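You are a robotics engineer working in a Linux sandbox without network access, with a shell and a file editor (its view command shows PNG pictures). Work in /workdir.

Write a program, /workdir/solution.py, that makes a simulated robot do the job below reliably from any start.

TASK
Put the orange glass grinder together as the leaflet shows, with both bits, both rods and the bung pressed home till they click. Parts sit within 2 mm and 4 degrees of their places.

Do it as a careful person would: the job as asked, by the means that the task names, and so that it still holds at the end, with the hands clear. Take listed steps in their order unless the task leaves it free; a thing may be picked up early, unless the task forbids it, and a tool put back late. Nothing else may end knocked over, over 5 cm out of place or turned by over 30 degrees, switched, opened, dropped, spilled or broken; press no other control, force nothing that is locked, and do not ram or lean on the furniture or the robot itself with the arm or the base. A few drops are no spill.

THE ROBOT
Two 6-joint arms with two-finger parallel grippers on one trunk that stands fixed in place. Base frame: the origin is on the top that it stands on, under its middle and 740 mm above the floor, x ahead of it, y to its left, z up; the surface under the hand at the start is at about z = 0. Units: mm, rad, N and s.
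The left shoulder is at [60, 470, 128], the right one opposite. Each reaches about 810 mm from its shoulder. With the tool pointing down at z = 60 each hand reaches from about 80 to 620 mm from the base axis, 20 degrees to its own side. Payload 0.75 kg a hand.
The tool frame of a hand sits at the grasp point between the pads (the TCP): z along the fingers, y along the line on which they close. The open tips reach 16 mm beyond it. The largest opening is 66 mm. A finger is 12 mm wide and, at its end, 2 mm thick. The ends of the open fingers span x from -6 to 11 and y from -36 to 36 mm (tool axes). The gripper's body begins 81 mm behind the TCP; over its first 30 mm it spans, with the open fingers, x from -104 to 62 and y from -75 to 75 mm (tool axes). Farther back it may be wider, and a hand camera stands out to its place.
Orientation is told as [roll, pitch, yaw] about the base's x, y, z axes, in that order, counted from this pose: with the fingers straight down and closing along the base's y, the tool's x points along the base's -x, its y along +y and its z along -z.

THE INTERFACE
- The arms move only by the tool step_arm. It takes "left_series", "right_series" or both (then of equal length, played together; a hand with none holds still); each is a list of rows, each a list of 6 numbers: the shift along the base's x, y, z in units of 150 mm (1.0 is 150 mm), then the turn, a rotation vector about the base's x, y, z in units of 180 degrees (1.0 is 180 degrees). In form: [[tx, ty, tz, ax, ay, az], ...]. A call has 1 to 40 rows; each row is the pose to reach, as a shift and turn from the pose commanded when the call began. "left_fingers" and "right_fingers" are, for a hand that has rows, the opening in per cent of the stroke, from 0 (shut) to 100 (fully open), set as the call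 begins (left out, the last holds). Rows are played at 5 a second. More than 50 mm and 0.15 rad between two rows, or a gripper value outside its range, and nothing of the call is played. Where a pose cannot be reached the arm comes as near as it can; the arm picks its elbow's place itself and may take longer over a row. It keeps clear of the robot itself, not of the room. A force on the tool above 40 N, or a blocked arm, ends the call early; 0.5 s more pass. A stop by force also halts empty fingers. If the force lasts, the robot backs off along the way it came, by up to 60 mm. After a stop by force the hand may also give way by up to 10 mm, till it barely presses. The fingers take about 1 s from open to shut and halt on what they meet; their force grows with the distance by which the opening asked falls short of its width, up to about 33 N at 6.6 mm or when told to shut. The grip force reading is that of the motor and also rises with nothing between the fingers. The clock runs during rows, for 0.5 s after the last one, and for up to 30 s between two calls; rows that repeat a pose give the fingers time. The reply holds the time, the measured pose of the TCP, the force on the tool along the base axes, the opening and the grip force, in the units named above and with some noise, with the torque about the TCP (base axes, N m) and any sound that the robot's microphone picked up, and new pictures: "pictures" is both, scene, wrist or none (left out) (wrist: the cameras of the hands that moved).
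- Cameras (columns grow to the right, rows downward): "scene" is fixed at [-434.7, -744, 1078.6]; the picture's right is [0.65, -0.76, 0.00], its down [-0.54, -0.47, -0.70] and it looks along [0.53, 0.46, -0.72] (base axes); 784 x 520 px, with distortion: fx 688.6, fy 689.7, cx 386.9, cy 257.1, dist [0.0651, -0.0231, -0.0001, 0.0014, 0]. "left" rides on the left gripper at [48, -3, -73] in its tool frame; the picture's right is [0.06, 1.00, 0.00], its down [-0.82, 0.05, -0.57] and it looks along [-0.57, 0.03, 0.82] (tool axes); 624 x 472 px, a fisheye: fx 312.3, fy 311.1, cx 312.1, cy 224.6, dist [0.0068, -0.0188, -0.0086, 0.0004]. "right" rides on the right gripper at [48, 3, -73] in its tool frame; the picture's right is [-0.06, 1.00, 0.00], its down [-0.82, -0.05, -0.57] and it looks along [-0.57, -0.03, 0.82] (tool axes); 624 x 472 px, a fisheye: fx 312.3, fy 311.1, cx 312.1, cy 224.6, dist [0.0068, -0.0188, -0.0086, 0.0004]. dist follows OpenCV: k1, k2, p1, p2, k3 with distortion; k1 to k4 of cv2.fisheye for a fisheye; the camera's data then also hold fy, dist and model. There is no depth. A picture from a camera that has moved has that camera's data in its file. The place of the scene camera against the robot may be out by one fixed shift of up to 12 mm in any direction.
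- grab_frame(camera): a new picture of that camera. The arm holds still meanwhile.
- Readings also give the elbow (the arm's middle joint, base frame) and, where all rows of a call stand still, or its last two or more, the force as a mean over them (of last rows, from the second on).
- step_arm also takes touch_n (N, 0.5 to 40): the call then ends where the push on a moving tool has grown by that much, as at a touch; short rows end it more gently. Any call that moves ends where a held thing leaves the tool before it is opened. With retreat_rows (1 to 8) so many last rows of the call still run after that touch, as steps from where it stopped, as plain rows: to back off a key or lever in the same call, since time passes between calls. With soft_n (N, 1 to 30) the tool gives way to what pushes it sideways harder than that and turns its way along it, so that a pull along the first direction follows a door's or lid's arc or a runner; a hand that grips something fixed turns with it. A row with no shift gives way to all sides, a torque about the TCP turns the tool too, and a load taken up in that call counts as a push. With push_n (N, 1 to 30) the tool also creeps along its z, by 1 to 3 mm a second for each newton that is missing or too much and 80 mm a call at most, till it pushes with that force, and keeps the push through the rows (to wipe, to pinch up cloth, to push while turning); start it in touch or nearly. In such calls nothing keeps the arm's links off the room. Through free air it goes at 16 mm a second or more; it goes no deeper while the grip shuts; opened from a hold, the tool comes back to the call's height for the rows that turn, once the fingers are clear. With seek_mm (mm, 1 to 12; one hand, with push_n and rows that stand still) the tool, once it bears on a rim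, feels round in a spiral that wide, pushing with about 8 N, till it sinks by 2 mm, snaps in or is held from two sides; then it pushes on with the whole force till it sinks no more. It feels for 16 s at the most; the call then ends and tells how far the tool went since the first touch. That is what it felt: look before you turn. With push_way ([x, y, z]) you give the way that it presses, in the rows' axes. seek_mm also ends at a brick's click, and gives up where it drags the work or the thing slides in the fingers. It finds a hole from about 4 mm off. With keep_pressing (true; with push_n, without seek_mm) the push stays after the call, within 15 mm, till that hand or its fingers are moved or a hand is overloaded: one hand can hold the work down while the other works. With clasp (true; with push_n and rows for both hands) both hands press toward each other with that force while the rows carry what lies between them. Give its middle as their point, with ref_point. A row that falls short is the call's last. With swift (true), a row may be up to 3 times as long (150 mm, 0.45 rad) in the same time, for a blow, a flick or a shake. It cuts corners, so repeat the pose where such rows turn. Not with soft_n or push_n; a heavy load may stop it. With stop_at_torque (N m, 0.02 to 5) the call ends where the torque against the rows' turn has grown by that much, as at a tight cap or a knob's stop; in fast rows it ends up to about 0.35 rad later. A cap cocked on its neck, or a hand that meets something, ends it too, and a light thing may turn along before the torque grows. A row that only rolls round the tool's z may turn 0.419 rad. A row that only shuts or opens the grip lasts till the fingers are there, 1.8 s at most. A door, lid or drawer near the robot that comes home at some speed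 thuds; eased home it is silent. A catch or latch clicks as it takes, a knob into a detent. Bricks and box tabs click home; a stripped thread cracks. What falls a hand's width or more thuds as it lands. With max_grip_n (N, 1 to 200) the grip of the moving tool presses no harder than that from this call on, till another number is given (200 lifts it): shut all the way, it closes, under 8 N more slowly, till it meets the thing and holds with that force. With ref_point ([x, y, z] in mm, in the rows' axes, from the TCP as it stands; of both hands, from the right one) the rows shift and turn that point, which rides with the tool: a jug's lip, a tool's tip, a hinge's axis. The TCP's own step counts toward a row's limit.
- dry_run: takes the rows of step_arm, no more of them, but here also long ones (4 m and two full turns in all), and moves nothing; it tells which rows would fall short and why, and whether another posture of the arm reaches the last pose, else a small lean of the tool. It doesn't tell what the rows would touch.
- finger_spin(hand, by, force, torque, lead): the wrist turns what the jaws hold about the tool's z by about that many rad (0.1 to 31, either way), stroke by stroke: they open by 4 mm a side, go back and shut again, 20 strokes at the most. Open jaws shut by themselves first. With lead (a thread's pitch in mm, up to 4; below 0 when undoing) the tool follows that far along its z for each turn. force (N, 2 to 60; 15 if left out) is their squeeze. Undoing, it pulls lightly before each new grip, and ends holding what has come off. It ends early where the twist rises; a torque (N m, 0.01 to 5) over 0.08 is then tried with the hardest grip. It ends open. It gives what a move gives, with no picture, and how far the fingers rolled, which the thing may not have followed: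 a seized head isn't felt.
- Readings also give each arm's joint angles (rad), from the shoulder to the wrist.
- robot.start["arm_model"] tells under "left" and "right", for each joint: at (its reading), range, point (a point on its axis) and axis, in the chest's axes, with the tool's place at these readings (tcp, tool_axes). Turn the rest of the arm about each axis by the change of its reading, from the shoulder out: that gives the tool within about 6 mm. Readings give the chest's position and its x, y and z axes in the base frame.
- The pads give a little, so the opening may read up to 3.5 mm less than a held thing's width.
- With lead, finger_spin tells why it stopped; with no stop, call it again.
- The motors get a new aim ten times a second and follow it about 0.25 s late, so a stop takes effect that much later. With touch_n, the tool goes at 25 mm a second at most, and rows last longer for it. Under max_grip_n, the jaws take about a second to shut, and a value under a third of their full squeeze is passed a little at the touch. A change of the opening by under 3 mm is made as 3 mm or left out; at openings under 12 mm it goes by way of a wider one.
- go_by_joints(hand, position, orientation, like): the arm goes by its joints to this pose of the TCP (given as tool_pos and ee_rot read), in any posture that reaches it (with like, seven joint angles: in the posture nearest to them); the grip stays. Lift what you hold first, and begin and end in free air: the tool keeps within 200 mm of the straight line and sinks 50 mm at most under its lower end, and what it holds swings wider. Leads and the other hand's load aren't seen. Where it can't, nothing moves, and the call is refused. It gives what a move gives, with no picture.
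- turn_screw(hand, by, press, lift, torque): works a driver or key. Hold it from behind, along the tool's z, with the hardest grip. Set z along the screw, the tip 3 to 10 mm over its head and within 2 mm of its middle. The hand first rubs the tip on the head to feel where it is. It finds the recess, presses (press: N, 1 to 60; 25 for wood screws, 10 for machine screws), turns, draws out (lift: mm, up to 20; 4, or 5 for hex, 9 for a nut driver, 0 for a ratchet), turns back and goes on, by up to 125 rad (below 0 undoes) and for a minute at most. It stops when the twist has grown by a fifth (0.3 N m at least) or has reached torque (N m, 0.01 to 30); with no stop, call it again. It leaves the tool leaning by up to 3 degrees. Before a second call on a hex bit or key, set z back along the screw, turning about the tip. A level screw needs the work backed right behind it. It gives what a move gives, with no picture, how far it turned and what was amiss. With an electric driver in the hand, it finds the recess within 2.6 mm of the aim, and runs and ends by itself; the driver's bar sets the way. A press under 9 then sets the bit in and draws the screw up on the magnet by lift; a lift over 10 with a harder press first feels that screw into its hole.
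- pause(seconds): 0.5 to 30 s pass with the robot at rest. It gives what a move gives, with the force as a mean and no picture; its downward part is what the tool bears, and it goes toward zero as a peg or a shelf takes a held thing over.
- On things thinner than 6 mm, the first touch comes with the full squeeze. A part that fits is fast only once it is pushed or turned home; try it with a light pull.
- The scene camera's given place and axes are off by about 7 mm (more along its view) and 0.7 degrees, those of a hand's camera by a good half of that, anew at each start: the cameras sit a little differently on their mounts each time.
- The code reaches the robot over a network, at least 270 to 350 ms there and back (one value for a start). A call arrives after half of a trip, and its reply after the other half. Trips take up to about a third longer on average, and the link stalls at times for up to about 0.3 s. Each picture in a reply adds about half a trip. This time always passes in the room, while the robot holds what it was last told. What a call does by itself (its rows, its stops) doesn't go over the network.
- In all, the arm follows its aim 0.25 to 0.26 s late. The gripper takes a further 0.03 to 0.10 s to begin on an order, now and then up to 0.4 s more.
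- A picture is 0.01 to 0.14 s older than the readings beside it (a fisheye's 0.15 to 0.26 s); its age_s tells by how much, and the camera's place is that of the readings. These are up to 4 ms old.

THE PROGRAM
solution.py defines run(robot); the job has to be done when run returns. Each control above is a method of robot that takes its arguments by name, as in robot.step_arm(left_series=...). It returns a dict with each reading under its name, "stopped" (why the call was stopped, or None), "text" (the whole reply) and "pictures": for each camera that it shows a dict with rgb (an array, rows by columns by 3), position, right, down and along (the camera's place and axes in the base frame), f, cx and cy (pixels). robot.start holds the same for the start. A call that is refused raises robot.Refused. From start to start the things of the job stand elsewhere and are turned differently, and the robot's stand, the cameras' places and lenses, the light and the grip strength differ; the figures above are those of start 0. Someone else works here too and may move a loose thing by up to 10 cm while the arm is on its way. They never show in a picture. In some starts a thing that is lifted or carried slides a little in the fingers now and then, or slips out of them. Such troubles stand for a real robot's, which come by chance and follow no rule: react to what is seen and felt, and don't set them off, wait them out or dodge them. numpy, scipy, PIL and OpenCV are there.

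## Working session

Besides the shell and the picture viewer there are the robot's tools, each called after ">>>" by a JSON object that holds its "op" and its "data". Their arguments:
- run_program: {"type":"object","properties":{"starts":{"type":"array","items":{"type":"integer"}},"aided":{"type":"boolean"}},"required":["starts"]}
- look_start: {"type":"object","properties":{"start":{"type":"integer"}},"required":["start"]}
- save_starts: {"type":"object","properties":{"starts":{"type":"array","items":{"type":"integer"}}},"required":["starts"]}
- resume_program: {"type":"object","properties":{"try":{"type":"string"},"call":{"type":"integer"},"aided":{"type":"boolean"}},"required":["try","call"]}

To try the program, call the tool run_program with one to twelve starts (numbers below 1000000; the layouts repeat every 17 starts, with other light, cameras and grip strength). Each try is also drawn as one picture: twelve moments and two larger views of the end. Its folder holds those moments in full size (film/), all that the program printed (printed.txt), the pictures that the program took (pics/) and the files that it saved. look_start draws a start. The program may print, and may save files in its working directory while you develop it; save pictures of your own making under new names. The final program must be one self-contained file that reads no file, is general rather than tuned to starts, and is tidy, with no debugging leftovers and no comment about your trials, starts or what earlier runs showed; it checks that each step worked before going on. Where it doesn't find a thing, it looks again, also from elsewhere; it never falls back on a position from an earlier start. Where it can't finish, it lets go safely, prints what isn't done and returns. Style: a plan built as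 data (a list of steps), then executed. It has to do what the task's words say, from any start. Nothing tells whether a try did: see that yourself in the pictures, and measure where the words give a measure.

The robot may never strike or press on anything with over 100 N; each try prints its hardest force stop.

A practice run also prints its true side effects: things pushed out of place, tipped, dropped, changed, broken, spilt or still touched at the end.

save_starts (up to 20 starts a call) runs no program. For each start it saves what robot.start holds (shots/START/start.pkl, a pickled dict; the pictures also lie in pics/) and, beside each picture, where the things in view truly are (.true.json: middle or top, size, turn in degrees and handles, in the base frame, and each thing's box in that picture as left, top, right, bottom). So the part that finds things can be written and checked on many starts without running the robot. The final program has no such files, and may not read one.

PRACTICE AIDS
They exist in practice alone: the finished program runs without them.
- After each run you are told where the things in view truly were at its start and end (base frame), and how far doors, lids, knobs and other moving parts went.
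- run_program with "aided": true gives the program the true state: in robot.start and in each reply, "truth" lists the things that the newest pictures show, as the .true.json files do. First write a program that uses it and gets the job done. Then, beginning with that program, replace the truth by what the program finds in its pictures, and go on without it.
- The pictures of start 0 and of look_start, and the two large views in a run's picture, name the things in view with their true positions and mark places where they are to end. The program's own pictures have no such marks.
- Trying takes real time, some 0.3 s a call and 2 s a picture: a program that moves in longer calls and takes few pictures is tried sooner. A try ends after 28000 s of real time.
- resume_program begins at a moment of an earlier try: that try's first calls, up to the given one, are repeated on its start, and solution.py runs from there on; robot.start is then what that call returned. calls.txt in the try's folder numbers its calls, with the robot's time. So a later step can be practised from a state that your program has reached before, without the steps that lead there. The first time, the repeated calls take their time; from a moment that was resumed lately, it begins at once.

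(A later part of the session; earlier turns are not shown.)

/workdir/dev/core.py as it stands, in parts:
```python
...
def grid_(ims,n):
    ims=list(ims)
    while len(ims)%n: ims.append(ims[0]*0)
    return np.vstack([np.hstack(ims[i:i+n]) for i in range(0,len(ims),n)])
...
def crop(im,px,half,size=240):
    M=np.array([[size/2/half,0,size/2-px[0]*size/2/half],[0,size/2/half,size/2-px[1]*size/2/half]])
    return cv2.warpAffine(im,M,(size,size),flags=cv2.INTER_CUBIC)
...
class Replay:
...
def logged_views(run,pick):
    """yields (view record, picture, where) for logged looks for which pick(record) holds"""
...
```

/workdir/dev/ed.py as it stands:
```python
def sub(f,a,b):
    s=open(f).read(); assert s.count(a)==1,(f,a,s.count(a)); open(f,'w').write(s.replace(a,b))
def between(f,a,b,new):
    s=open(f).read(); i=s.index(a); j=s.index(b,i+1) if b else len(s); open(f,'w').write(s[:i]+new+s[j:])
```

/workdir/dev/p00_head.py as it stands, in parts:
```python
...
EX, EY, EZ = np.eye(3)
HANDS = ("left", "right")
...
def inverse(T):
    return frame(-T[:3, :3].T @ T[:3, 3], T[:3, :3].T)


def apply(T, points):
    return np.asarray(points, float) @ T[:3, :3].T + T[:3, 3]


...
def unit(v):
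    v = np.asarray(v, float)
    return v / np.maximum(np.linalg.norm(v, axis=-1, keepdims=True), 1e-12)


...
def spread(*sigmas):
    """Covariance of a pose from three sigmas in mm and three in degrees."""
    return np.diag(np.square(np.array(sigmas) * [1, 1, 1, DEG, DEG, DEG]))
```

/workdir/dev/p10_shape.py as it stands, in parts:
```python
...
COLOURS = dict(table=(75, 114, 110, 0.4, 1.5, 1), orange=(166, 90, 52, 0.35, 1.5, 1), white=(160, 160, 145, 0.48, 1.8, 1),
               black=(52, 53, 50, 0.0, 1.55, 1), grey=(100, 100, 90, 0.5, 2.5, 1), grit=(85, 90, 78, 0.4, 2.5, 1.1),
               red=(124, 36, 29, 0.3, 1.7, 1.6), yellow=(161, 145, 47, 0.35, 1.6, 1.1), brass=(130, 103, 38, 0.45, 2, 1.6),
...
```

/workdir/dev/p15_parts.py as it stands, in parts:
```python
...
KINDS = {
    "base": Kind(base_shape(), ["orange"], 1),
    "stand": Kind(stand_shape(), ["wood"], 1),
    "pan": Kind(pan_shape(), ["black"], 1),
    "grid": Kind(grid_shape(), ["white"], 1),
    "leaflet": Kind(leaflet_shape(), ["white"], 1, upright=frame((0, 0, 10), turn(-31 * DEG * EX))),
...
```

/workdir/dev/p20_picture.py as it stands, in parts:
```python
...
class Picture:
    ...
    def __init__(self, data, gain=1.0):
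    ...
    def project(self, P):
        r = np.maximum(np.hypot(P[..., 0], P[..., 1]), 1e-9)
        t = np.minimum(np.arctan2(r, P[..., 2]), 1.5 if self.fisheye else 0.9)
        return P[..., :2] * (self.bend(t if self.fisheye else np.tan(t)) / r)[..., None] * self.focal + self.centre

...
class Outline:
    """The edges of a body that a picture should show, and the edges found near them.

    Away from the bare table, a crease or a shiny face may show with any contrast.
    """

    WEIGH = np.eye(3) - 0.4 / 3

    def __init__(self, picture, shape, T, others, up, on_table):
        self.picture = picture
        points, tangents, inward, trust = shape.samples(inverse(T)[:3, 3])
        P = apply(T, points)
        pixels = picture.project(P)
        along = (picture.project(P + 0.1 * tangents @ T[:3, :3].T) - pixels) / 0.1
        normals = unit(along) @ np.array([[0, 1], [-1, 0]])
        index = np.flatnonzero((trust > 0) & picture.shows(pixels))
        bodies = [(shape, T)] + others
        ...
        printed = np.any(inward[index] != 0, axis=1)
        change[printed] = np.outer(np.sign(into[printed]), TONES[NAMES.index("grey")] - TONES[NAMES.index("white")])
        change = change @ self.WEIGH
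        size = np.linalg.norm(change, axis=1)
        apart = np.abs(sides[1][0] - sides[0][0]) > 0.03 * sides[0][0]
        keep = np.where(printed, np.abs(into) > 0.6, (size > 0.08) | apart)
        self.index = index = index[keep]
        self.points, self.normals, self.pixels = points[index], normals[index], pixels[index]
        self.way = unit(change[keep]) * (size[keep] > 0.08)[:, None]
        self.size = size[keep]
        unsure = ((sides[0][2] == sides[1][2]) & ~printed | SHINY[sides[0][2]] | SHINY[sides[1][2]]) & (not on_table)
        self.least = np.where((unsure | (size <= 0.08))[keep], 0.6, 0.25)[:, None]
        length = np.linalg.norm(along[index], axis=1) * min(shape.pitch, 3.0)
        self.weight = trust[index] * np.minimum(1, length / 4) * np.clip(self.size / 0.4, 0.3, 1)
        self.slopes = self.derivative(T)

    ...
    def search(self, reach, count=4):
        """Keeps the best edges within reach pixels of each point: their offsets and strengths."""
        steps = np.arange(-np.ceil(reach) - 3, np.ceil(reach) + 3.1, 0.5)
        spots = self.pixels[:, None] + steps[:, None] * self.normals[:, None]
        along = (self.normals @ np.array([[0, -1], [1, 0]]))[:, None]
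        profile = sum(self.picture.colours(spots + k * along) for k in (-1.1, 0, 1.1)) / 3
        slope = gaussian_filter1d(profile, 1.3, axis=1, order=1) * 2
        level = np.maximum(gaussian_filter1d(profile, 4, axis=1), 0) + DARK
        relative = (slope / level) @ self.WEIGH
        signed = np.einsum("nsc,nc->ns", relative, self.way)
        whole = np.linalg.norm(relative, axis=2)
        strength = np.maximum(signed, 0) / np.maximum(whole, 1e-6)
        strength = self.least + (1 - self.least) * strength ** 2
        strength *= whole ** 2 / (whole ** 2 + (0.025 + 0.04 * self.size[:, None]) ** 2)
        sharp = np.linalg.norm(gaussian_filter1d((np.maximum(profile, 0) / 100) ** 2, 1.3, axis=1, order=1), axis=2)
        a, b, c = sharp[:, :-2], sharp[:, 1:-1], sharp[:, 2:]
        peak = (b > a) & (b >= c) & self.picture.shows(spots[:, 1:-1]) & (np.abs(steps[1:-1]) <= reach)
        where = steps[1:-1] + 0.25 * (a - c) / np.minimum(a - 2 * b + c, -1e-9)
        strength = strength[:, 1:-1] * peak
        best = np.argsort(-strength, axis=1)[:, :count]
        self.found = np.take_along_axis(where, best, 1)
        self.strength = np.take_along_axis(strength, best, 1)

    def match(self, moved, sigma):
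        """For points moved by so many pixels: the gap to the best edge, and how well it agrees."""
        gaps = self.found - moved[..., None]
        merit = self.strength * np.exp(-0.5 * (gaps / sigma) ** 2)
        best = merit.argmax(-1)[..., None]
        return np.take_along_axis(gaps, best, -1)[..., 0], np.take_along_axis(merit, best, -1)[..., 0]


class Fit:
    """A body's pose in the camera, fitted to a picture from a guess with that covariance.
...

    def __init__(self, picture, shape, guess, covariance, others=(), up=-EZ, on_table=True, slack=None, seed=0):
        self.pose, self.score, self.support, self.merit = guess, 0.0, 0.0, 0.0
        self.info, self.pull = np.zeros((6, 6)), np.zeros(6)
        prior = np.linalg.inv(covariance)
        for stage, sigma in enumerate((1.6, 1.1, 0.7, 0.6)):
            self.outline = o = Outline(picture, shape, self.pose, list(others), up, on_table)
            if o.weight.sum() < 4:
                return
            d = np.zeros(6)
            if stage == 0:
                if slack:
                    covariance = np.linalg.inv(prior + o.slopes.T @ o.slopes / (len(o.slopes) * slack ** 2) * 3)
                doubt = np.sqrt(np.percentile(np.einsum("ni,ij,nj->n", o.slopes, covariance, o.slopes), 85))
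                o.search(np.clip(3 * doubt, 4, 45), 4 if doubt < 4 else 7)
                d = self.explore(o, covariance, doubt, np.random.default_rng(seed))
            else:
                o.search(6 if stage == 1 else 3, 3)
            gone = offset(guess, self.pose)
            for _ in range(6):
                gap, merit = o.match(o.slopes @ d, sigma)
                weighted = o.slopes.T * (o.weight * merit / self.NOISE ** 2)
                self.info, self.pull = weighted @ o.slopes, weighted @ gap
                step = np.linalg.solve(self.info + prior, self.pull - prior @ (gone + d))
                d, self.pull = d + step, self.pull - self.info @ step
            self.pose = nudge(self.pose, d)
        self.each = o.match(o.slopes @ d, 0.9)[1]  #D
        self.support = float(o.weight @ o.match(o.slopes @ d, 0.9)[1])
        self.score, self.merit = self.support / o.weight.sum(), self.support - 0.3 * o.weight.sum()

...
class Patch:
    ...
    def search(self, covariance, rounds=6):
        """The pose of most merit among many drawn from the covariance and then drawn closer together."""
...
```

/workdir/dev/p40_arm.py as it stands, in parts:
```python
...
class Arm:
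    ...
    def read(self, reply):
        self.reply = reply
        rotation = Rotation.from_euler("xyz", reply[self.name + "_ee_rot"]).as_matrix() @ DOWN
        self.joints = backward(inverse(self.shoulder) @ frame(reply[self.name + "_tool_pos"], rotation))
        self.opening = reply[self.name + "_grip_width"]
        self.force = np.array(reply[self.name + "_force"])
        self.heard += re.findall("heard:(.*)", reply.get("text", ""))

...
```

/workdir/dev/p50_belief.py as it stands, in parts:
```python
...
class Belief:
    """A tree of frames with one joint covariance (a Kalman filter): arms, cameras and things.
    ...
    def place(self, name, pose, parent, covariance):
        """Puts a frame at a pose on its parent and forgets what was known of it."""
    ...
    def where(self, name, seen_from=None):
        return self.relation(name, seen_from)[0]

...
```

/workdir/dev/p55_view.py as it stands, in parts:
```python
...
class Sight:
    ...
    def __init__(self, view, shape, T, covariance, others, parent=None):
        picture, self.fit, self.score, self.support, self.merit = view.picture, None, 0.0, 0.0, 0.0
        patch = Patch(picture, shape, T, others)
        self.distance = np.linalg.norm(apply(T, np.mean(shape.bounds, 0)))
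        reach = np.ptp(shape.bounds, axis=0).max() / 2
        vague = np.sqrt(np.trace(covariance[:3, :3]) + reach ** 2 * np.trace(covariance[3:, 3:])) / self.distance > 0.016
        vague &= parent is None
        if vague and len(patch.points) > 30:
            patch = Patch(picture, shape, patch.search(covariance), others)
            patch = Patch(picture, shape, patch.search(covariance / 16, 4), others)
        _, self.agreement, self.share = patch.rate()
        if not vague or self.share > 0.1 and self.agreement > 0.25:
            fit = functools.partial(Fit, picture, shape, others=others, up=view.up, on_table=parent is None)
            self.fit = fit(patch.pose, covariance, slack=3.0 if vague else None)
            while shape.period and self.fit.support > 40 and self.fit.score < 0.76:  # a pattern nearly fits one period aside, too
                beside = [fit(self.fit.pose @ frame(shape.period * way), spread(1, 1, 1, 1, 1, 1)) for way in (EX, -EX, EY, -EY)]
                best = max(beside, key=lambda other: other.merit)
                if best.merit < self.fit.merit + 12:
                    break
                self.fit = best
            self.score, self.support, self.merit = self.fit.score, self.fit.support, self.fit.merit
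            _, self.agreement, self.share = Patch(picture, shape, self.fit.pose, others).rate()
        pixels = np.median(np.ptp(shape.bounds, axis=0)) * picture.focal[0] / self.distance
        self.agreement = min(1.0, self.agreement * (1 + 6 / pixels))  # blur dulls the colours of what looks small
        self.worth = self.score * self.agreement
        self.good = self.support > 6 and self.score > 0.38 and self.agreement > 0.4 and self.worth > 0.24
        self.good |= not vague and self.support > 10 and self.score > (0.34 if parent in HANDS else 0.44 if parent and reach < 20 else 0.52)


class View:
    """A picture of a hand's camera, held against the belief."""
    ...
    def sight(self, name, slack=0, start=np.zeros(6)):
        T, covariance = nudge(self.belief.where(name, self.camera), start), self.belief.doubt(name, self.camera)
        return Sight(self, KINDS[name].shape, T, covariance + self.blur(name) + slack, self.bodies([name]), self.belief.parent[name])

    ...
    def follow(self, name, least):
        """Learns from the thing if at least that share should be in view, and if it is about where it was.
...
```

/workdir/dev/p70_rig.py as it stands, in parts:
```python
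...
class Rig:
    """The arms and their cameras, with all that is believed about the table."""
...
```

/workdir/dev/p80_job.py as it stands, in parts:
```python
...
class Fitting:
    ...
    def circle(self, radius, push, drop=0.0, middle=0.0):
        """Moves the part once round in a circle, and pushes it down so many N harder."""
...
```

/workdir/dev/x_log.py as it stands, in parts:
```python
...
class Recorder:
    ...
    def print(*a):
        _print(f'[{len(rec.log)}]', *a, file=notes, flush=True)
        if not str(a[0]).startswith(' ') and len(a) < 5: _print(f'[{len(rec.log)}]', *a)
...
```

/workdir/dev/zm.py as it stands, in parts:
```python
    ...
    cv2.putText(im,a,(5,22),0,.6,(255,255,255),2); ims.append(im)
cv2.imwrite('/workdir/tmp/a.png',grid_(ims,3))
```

```bash
cd /workdir/dev; export OMP_NUM_THREADS=1; python - <<'E'
import glob,re,collections,numpy as np
res=collections.defaultdict(list)
for f in sorted(glob.glob('/workdir/runs/02[89]*/notes.txt')+glob.glob('/workdir/runs/030*/notes.txt')):
    cur=None
    for l in open(f):
        m=re.match(r'\[\d+\] (\w+(?: bit| rod)?) (left|right)',l)
        if m: cur=m[1]
        m=re.search(r'after (True|False) \[(.*)\]',l)
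        if m: res[cur].append([float(x) for x in m[2].split()]+[m[1]=='True'])
np.set_printoptions(precision=1,suppress=True,linewidth=200)
for k,v in res.items():
    v=np.array(v); print(k,len(v),'unseen',int((v[:,3]==0).sum())); v=v[v[:,3]>0]
    for i in range(3): print('    ',np.sort(v[:,i]))
E
cat > t_track.py <<'E'
"""t_track.py THING RUN... : each look at the held thing anew, from the pose that it had when first looked at over the seat"""
from core import *
import sys,glob
name=sys.argv[1]
def setup(rig,v,p,W,H):
    h=v['hand']; b=Belief(rig.arms.values()); b.P*=1e-4
    b.place(h+' camera',inverse(W[h])@W[h+' camera'],h,spread(*[.03]*6))
    A=b.where(h)@inverse(W[h])
    for n in KINDS:
        if n in W and n!=name: b.place(n,A@W[n],None,spread(*[.1]*6))
    b.place(name,H,h,spread(.2,.1,.2,.2,.3,.2))
    view=View(b,h,p); view.up=W[h+' camera'][2,:3]
    return b,view
for d in sorted(sum((glob.glob(f'/workdir/runs/{p}*') for p in sys.argv[2:]),[])):
    run=d.split('/')[-1]; rig=Rig(Replay(run)); out=[]; H=None; last=-99; scores={}
    for v,p,W in logged_views(run,lambda v:v['held']==name):
        h=v['hand']
        if H is None or h!=hand: H=inverse(W[h])@W[name]; hand=h; scores={}; H0=H
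        b,view=setup(rig,v,p,W,H); b.scores=scores
        ok=view.follow(name,0.01); H=b.where(name,h); s=view.sight(name)
        out.append(f"{v['call']}:{s.score:.2f}{'' if ok else '!'}"+(f"({np.linalg.norm((H-H0)[:3,3]):.0f})" if np.linalg.norm((H-H0)[:3,3])>1.2 else ''))
    print(run,' '.join(out))
E
python t_track.py sponge 030_start1 030_start2; sed -i 's/black=(52, 53, 50, 0.0, 1.55, 1)/black=(30, 31, 29, 0.0, 2.67, 1)/' p10_shape.py;  python t_track.py sponge 030_start1 030_start2
```

```text
pan 14 unseen 0
     [0.4 0.6 0.6 0.6 0.6 0.7 0.7 0.7 0.7 0.8 0.8 0.9 0.9 1.2]
     [-0.2  0.1  0.2  0.2  0.2  0.2  0.2  0.3  0.4  0.4  0.5  0.5  0.6  0.7]
     [0.1 0.2 0.3 0.3 0.3 0.3 0.4 0.4 0.4 0.4 0.5 0.5 0.6 0.7]
grid 16 unseen 0
     [0.6 0.6 0.7 0.8 0.8 0.9 1.  1.  1.2 1.2 1.2 1.4 1.4 2.  2.2 2.2]
     [0.2 0.3 0.5 0.6 0.6 0.7 0.7 0.7 0.7 0.9 1.  1.  1.5 2.2 2.3 2.3]
     [0.  0.2 0.2 0.2 0.3 0.4 0.6 0.6 0.6 0.9 1.2 1.3 1.3 1.4 1.5 1.5]
bung 15 unseen 0
     [0.1 0.1 0.1 0.2 0.2 0.2 0.2 0.3 0.3 0.4 0.4 0.5 2.1 3.  3.3]
     [-0.2 -0.1 -0.1 -0.   0.   0.1  0.1  0.1  0.2  0.4  0.4  0.6  0.6  0.6  0.6]
     [0.2 0.3 0.4 0.5 0.5 0.7 0.7 0.8 0.8 0.9 1.  1.  1.1 1.2 1.6]
sponge 12 unseen 0
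     [0.1 0.2 0.4 0.4 0.7 1.  1.1 1.1 1.2 1.3 1.4 1.5]
     [-0.3 -0.   0.1  0.1  0.4  0.4  0.4  0.5  0.6  0.7  0.8  1.2]
     [0.2 0.3 0.3 0.5 0.9 1.  1.2 1.3 1.3 1.3 1.4 1.7]
large bit 14 unseen 1
     [0.1 0.2 0.3 0.3 0.3 0.5 0.5 0.6 0.7 0.8 1.  1.3 1.4]
     [0.3 0.4 0.5 0.7 0.7 0.9 0.9 1.1 1.3 1.4 1.7 1.9 2.2]
     [0.2 0.2 0.4 0.6 0.6 0.8 0.8 0.9 1.  1.  1.1 1.5 1.9]
small bit 30 unseen 1
     [0.2 0.2 0.3 0.3 0.3 0.4 0.5 0.5 0.7 0.7 0.7 0.8 0.8 0.8 0.8 0.9 0.9 0.9 0.9 1.2 1.3 1.5 1.6 1.6 1.7 1.8 2.  2.1 2.9]
     [-0.8  0.7  0.7  1.1  1.2  1.4  1.6  1.7  1.8  1.9  1.9  1.9  1.9  2.   2.   2.1  2.1  2.2  2.2  2.2  2.2  2.3  2.4  2.5  2.6  2.7  2.9  3.1  3.5]
     [0.1 0.2 0.4 0.5 0.6 0.8 0.9 0.9 0.9 1.  1.  1.5 1.5 1.6 1.9 2.2 2.2 2.2 2.5 2.6 2.6 2.8 2.8 3.3 4.2 4.4 5.7 5.9 6.9]
first rod 15 unseen 0
     [0.1 0.2 0.2 0.3 0.3 0.4 0.5 0.5 0.5 0.5 0.5 0.6 0.6 0.7 0.9]
     [0.1 0.6 0.8 0.9 1.1 1.2 1.4 1.4 1.8 1.9 2.1 2.2 2.3 2.3 2.4]
     [0.1 0.2 0.2 0.3 0.3 0.4 0.4 0.4 0.4 0.6 0.7 0.8 0.9 0.9 0.9]
second rod 13 unseen 0
     [0.2 0.2 0.2 0.3 0.3 0.3 0.3 0.3 0.4 0.5 0.5 0.7 1. ]
     [-0.4 -0.4 -0.2  1.1  1.4  1.6  1.6  1.7  1.8  1.8  1.9  1.9  2.1]
     [0.1 0.2 0.2 0.2 0.3 0.3 0.4 0.5 0.6 0.6 0.6 0.7 0.7]
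shield 26 unseen 0
     [0.1 0.2 0.3 0.4 0.4 0.4 0.4 0.5 0.6 0.6 0.6 0.6 0.7 0.8 0.8 0.9 0.9 1.2 1.3 1.3 1.4 1.5 1.6 2.1 2.3 2.6]
     [-0.1  0.   0.   0.1  0.3  0.5  0.5  0.5  0.6  0.7  0.9  0.9  1.   1.1  1.5  2.   2.1  2.2  2.2  2.6  2.8  2.8  2.9  3.1  3.2  5.6]
     [0.3 0.5 0.5 0.5 0.5 0.6 0.7 0.8 0.8 0.8 0.9 0.9 0.9 1.1 1.3 1.4 1.5 1.6 2.  2.  2.6 3.  3.1 3.6 3.9 4.1]
030_start1 259:0.67 261:0.55 262:0.55 264:0.56 266:0.50 275:0.56(1) 282:0.31!(1) 284:0.32!(1) 286:0.56 288:0.58 290:0.54 293:0.53(3) 303:0.47(5) 307:0.49(2) 309:0.58(8) 311:0.56(8) 313:0.53(8) 316:0.53(8) 323:0.63(9) 331:0.58(14) 336:0.65(8) 338:0.69(8) 340:0.65(8) 375:0.77 377:0.57 378:0.57 380:0.58 382:0.63 384:0.57 386:0.57 388:0.59 390:0.57 395:0.58 401:0.57 411:0.51(5)
030_start2 265:0.49 267:0.60 269:0.59 271:0.53 273:0.49 276:0.53 282:0.53(3) 284:0.52(3) 286:0.48 288:0.51 290:0.49 294:0.51 302:0.52(4) 304:0.51(4) 306:0.54 308:0.52 310:0.51 312:0.54 321:0.56(3) 323:0.55(3) 329:0.64 330:0.61 332:0.61 334:0.50 337:0.54 342:0.61 349:0.54
030_start1 259:0.67 261:0.58 262:0.58 264:0.58 266:0.56 275:0.56(1) 282:0.45 284:0.48 286:0.60 288:0.61 290:0.58 293:0.55 303:0.51 307:0.51(2) 309:0.60(8) 311:0.61(8) 313:0.57(8) 316:0.58(8) 323:0.63(9) 331:0.59(14) 336:0.65(8) 338:0.69(8) 340:0.65(8) 375:0.77 377:0.58 378:0.57 380:0.59 382:0.64 384:0.57 386:0.60 388:0.59 390:0.60 395:0.60 401:0.60 411:0.52(5)
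030_start2 265:0.49 267:0.60 269:0.59 271:0.53 273:0.52 276:0.55 282:0.55(3) 284:0.54(3) 286:0.52 288:0.51 290:0.52 294:0.53 302:0.39 304:0.38 306:0.54 308:0.52 310:0.53 312:0.56 321:0.58(3) 323:0.56(3) 329:0.66 330:0.63 332:0.64 334:0.55 337:0.59 342:0.61 349:0.54
```

```bash
cd /workdir/dev; export OMP_NUM_THREADS=1; cat > t_c.py <<'E'
exec(open('t_track.py').read().split('for d in')[0].replace("name=sys.argv[1]","name='sponge'"))
run='030_start2'; rig=Rig(Replay(run)); ims=[]
for v,p,W in logged_views(run,lambda v:v['call'] in (276,282,321)):
    h=v['hand']
    if v['call']==276: H=inverse(W[h])@W[name]; continue
    b,view=setup(rig,v,p,W,H); s1=view.sight(name); view.follow(name,.01); s2=view.sight(name)
    for s in (s1,s2):
        print(s.score,s.support,s.merit,s.fit.outline.weight.sum())
        px=p.project(apply(s.fit.pose,s.fit.outline.points)); mid=np.array([312,165]); S=480; k=S/2/65
        im=crop(cv2.convertScaleAbs(p.rgb[:,:,::-1],alpha=1.3),mid,65,S)
        for q,m in zip(px,s.fit.each):
            q=(q-mid)*k+S/2; cv2.circle(im,(int(q[0]*8),int(q[1]*8)),12,(0,255,0) if m>.3 else (255,0,255),-1,cv2.LINE_AA,3)
        ims.append(im)
cv2.imwrite('/workdir/tmp/a.png',grid_(ims,4))
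E
python t_c.py
```

```text
0.37220686023659205 24.31759367505664 4.717530156937244 65.33354506039798
0.37262956071412445 24.34412106063942 4.744934393334852 65.33062222434856
0.382465873258221 26.2030121432487 5.649796307263937 68.51071945328255
0.5743841999885035 40.97698045038216 19.57476546020538 71.3407166339226
```

View /workdir/tmp/a.png

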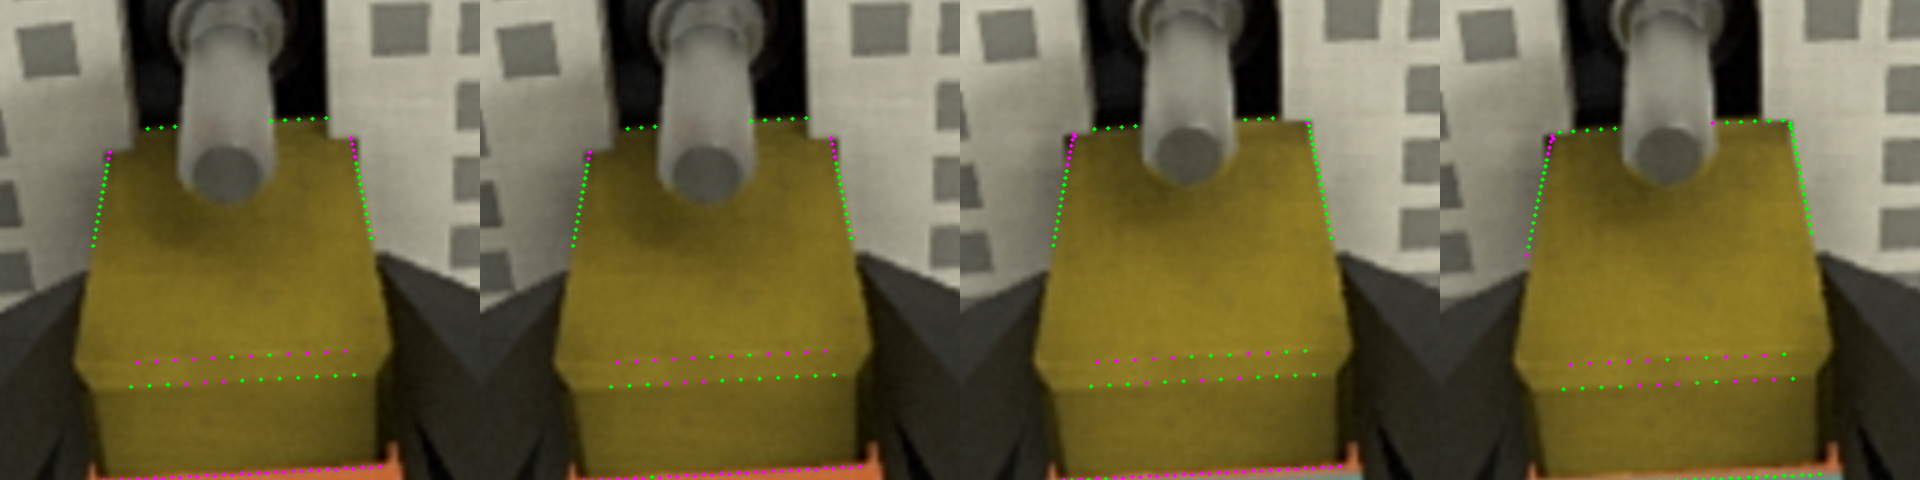

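```bash
cd /workdir/dev; export OMP_NUM_THREADS=1; (python t_hand.py 030_start0 030_start3 029_start13 > /tmp/h0.txt &) ; sleep 3; cat > e_.py <<'E'
from ed import *
f='p20_picture.py'
sub(f,'''    Away from the bare table, a crease or a shiny face may show with any contrast.
''','''    Away from the bare table, a crease or a shiny face may show with any contrast; in a hand,
    either side of an edge may lie in shadow.
''')
sub(f,'def __init__(self, picture, shape, T, others, up, on_table):','def __init__(self, picture, shape, T, others, up, parent):')
sub(f,'''        self.way = unit(change[keep]) * (size[keep] > 0.08)[:, None]
''','''        shadows = np.outer(~printed, (0, -0.35, 0.35) if parent in HANDS else (0,))
        self.ways = unit(change[:, None] + shadows[..., None])[keep] * (size[keep] > 0.08)[:, None, None]
''')
sub(f,'& (not on_table)','& (parent is not None)')
sub(f,'np.einsum("nsc,nc->ns", relative, self.way)','np.einsum("nsc,nkc->nsk", relative, self.ways).max(2)')
sub(f,'up=-EZ, on_table=True,','up=-EZ, parent=None,')
sub(f,'list(others), up, on_table)','list(others), up, parent)')
sub('p55_view.py','on_table=parent is None)','parent=parent)')
E
python e_.py; python t_track.py sponge 030_start1 030_start2; python t_hand.py 030_start0 030_start3 029_start13; cat /tmp/h0.txt
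```

```text
030_start1 259:0.76 261:0.70 262:0.70 264:0.69 266:0.67 275:0.63 282:0.61 284:0.64 286:0.71 288:0.70 290:0.69 293:0.69 303:0.66 307:0.65(2) 309:0.66(8) 311:0.71(8) 313:0.68(8) 316:0.69(8) 323:0.68(8) 331:0.64(14) 336:0.74(8) 338:0.73(8) 340:0.70(8) 375:0.80 377:0.68 378:0.69 380:0.68 382:0.71 384:0.70 386:0.66 388:0.66 390:0.68 395:0.68 401:0.66 411:0.58(5)
030_start2 265:0.68 267:0.79 269:0.77 271:0.77 273:0.75 276:0.76 282:0.68 284:0.70 286:0.73 288:0.76 290:0.74 294:0.73 302:0.71 304:0.71 306:0.77 308:0.74 310:0.74 312:0.77 321:0.63 323:0.67 329:0.78 330:0.74 332:0.77 334:0.66 337:0.76 342:0.72 349:0.66
('bung', 0) [0, 0, 0]
('bung', 5) [0, 0, 0, 0, 0, 0]
('bung', 9) [0, 0, 0, 0, 0, 0]
('bung', 14) [0, 0, 0, 0, 0, 0]
('large bit', 0) [0, 0, 0]
('large bit', 5) [0, 0, 0, 0, 0, 0]
('large bit', 9) [0, 0, 0, 0, 0, 0]
('large bit', 14) [0, 0, 0, 0, 0, 0]
('rod', 0) [0, 0, 0, 0, 0, 0]
('rod', 5) [0, 0, 0, 0, 0, 0, 0, 0, 0, 0, 0, 0]
('rod', 9) [0, 0, 0, 0, 0, 0, 0, 0, 0, 0, 0, 0]
('rod', 14) [0, 0, 0, 0, 0, 0, 0, 0, 0, 0, 0, 0]
('small bit', 0) [0, 0, 0]
('small bit', 5) [5, 0, 0, 0, 0, 0]
('small bit', 9) [0, 0, 0, 0, 0, 0]
('small bit', 14) [0, 0, 0, 0, 0, 0]
115.51835536956787
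('bung', 0) [0, 0, 0]
('bung', 5) [0, 0, 0, 0, 0, 0]
('bung', 9) [0, 0, 0, 0, 0, 0]
('bung', 14) [0, 0, 0, 0, 0, 0]
('large bit', 0) [0, 0, 0]
('large bit', 5) [0, 0, 0, 0, 0, 0]
('large bit', 9) [0, 0, 0, 0, 0, 0]
('large bit', 14) [0, 0, 0, 0, 0, 0]
('rod', 0) [0, 0, 0, 0, 0, 0]
('rod', 5) [0, 0, 0, 0, 0, 0, 0, 0, 0, 0, 0, 0]
('rod', 9) [0, 0, 0, 0, 0, 0, 0, 0, 0, 0, 0, 0]
('rod', 14) [0, 0, 0, 0, 0, 0, 0, 0, 0, 0, 0, 0]
('small bit', 0) [0, 0, 0]
('small bit', 5) [5, 0, 0, 0, 0, 0]
('small bit', 9) [0, 0, 0, 0, 0, 0]
('small bit', 14) [0, 0, 0, 0, 0, 0]
121.00289821624756
```

```bash
cd /workdir/dev; export OMP_NUM_THREADS=1; cat > t_all.py <<'E'
"""t_all.py RUN... : logged fits done anew; mean scores then and now"""
from core import *
import sys,glob
res=collections.defaultdict(list)
for d in sorted(sum((glob.glob(f'/workdir/runs/{p}*') for p in sys.argv[1:]),[])):
    for v,p,W in logged_views(d.split('/')[-1],lambda v:v['call']%3==0):
        cam=W[v['hand']+' camera']
        for n in v['notes']:
            if n['ok']:
                name=n['name']; others=[(KINDS[m].shape,inverse(cam)@W[m]) for m in W if m in KINDS and m!=name]
                parent=v['hand'] if v['held']==name else None if W[name][2,3]<15 and 'rod' not in name else 'base'
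                f=Fit(p,KINDS[name].shape,n['pose'],spread(*[.3]*6),others,cam[2,:3],parent)
                res[name.replace('first ','').replace('second ',''),'held' if parent in HANDS else parent or 'table'].append((n['score'],f.score))
for k in sorted(res): a=np.array(res[k]); print(k,len(a),a.mean(0).round(2),np.percentile(a,10,axis=0).round(2))
E
python t_all.py 030_start0 030_start1 030_start3 030_start4 029_start13
```

```text
('base', 'table') 220 [0.71 0.71] [0.57 0.56]
('bung', 'base') 3 [0.79 0.79] [0.74 0.74]
('bung', 'held') 36 [0.67 0.71] [0.52 0.59]
('bung', 'table') 11 [0.73 0.74] [0.67 0.67]
('grid', 'base') 199 [0.85 0.85] [0.79 0.78]
('grid', 'held') 19 [0.85 0.86] [0.83 0.84]
('grid', 'table') 19 [0.82 0.82] [0.76 0.77]
('large bit', 'base') 4 [0.57 0.6 ] [0.51 0.56]
('large bit', 'held') 28 [0.65 0.7 ] [0.58 0.64]
('large bit', 'table') 10 [0.67 0.67] [0.59 0.59]
('pan', 'base') 24 [0.63 0.63] [0.51 0.5 ]
('pan', 'held') 24 [0.7 0.7] [0.62 0.64]
('pan', 'table') 12 [0.64 0.62] [0.56 0.54]
('rod', 'base') 20 [0.69 0.72] [0.61 0.65]
('rod', 'held') 47 [0.72 0.77] [0.63 0.66]
('shield', 'base') 10 [0.74 0.75] [0.67 0.69]
('shield', 'held') 17 [0.69 0.75] [0.64 0.66]
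('shield', 'table') 4 [0.68 0.68] [0.62 0.6 ]
('small bit', 'base') 2 [0.56 0.56] [0.55 0.55]
('small bit', 'held') 34 [0.59 0.64] [0.55 0.59]
('small bit', 'table') 10 [0.57 0.57] [0.53 0.53]
('sponge', 'base') 3 [0.67 0.69] [0.63 0.65]
('sponge', 'held') 23 [0.55 0.69] [0.46 0.61]
('sponge', 'table') 11 [0.7 0.7] [0.58 0.59]
('stand', 'table') 99 [0.8  0.81] [0.68 0.7 ]
```

```bash
cd /workdir/runs; for f in 0[123]*/printed.txt; do grep -H ": " $f | grep -v "^.*   " | sed 's/\[[0-9]*\] //; s/\/printed.txt//' | sort | uniq -c; done | awk '{$1=$1};1' | tail -60
```

```text
1 019_start6:grid: it went askew
1 019_start6:grid: lost sight of it on the way down
1 019_start6:pan: stopped in row 17 (left hand): the held thing left the tool; the commanded pose is now the measured one
1 020_start0:second rod: it didn't go in
1 020_start0:small bit: it didn't go in
3 020_start0:small bit: it went askew
1 020_start0:small bit: the right arm can't go straight there
1 020_start1:pan: lost sight of it on the way down
2 020_start4:first rod: it didn't go in
1 020_start5:first rod: it went askew
1 020_start7:grid: stopped in row 6 (right hand): the held thing left the tool; the commanded pose is now the measured one
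2 020_start7:shield: it didn't go in
1 020_start8:sponge: it didn't go in
1 021_start10:second rod: it didn't go in
1 021_start10:small bit: it didn't go in
1 021_start11:grid: lost sight of it on the way down
1 021_start12:pan: lost sight of it on the way down
1 021_start13:not done: small bit, first rod, second rod, shield
1 021_start13:not found: small bit
1 021_start14:grid: lost sight of it on the way down
1 021_start14:sponge: it didn't go in
3 021_start14:sponge: it went askew
1 021_start16:grid: lost sight of it on the way down
1 021_start16:not done: small bit, first rod, second rod, shield
1 021_start16:not found: small bit
1 021_start9:first rod: it didn't go in
1 024_start10:first rod: it didn't go in
1 024_start10:first rod: stopped in row 3 (left hand): the force on the tool passed its limit at 40 N (the readings are from after the stop); the commanded pose is now the measured one
1 024_start10:first rod: stopped in row 4 (right hand): the force on the tool passed its limit at 41 N (the readings are from after the stop); the commanded pose is now the measured one
1 024_start10:first rod: stopped in row 5 (left hand): the force on the tool passed its limit at 43 N (the readings are from after the stop); the commanded pose is now the measured one
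1 024_start10:first rod: stopped in row 6 (right hand): the force on the tool passed its limit at 40 N (the readings are from after the stop); the commanded pose is now the measured one
1 024_start10:first rod: stopped in row 7 (left hand): the force on the tool passed its limit at 40 N (the readings are from after the stop); the commanded pose is now the measured one
1 024_start10:first rod: stopped in row 7 (right hand): the force on the tool passed its limit at 40 N (the readings are from after the stop); the commanded pose is now the measured one
1 024_start10:first rod: stopped in row 9 (left hand): the held thing left the tool; the commanded pose is now the measured one
1 024_start10:not done: first rod, second rod, shield
5 024_start10:pan: it didn't go in
3 024_start14:bung: lost sight of it on the way down
7 024_start14:bung: no way to take hold of it
1 024_start14:not done: bung, sponge, large bit, small bit, first rod, second rod, shield
1 024_start16:grid: lost sight of it on the way down
1 024_start4:pan: it didn't go in
1 024_start9:second rod: it went askew
1 028_start10:bung: the left arm can't go straight there
1 028_start10:small bit: it didn't go in
1 028_start10:small bit: it doesn't sit right
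2 028_start14:large bit: it didn't click
5 028_start14:small bit: can't find the small bit
1 028_start14:small bit: it doesn't sit right
1 028_start14:small bit: lost sight of it on the way down
1 028_start16:bung: it doesn't sit right
1 028_start16:large bit: lost sight of it on the way down
12 029_start0:bung: no way to take hold of it
1 029_start0:not done: bung, sponge, large bit, small bit, first rod, second rod, shield
1 029_start10:bung: it didn't click
1 030_start1:sponge: it didn't go in
1 030_start2:sponge: it didn't go in
1 030_start5:bung: it didn't go in
1 030_start5:bung: lost sight of it on the way down
9 030_start5:bung: no way to put it down
1 030_start5:not done: bung, sponge, large bit, small bit, first rod, second rod, shield
```

```bash
cd /workdir/runs; grep -l "left the tool" */calls.txt */printed.txt 2>/dev/null | head -20; grep -B3 -A12 "left the tool" 020_start7/printed.txt | cut -c1-170 | head -50; grep -B3 -A8 "left the tool" 019_start6/printed.txt | cut -c1-170 | head -30
```

```text
016_start4/printed.txt
019_start6/printed.txt
020_start7/printed.txt
024_start10/printed.txt
[139] grid: stopped in row 6 (right hand): the held thing left the tool; the commanded pose is now the measured one
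[640] shield: it didn't go in
[693] shield: it didn't go in
[740] the grinder is put together
[37] pan: stopped in row 17 (left hand): the held thing left the tool; the commanded pose is now the measured one
[127] grid: lost sight of it on the way down
[187] grid: it doesn't sit right
[258] grid: it didn't go in
[318] grid: it doesn't sit right
[388] grid: it went askew
[450] grid: it doesn't sit right
[516] grid: it doesn't sit right
[969] the grinder is put together
```

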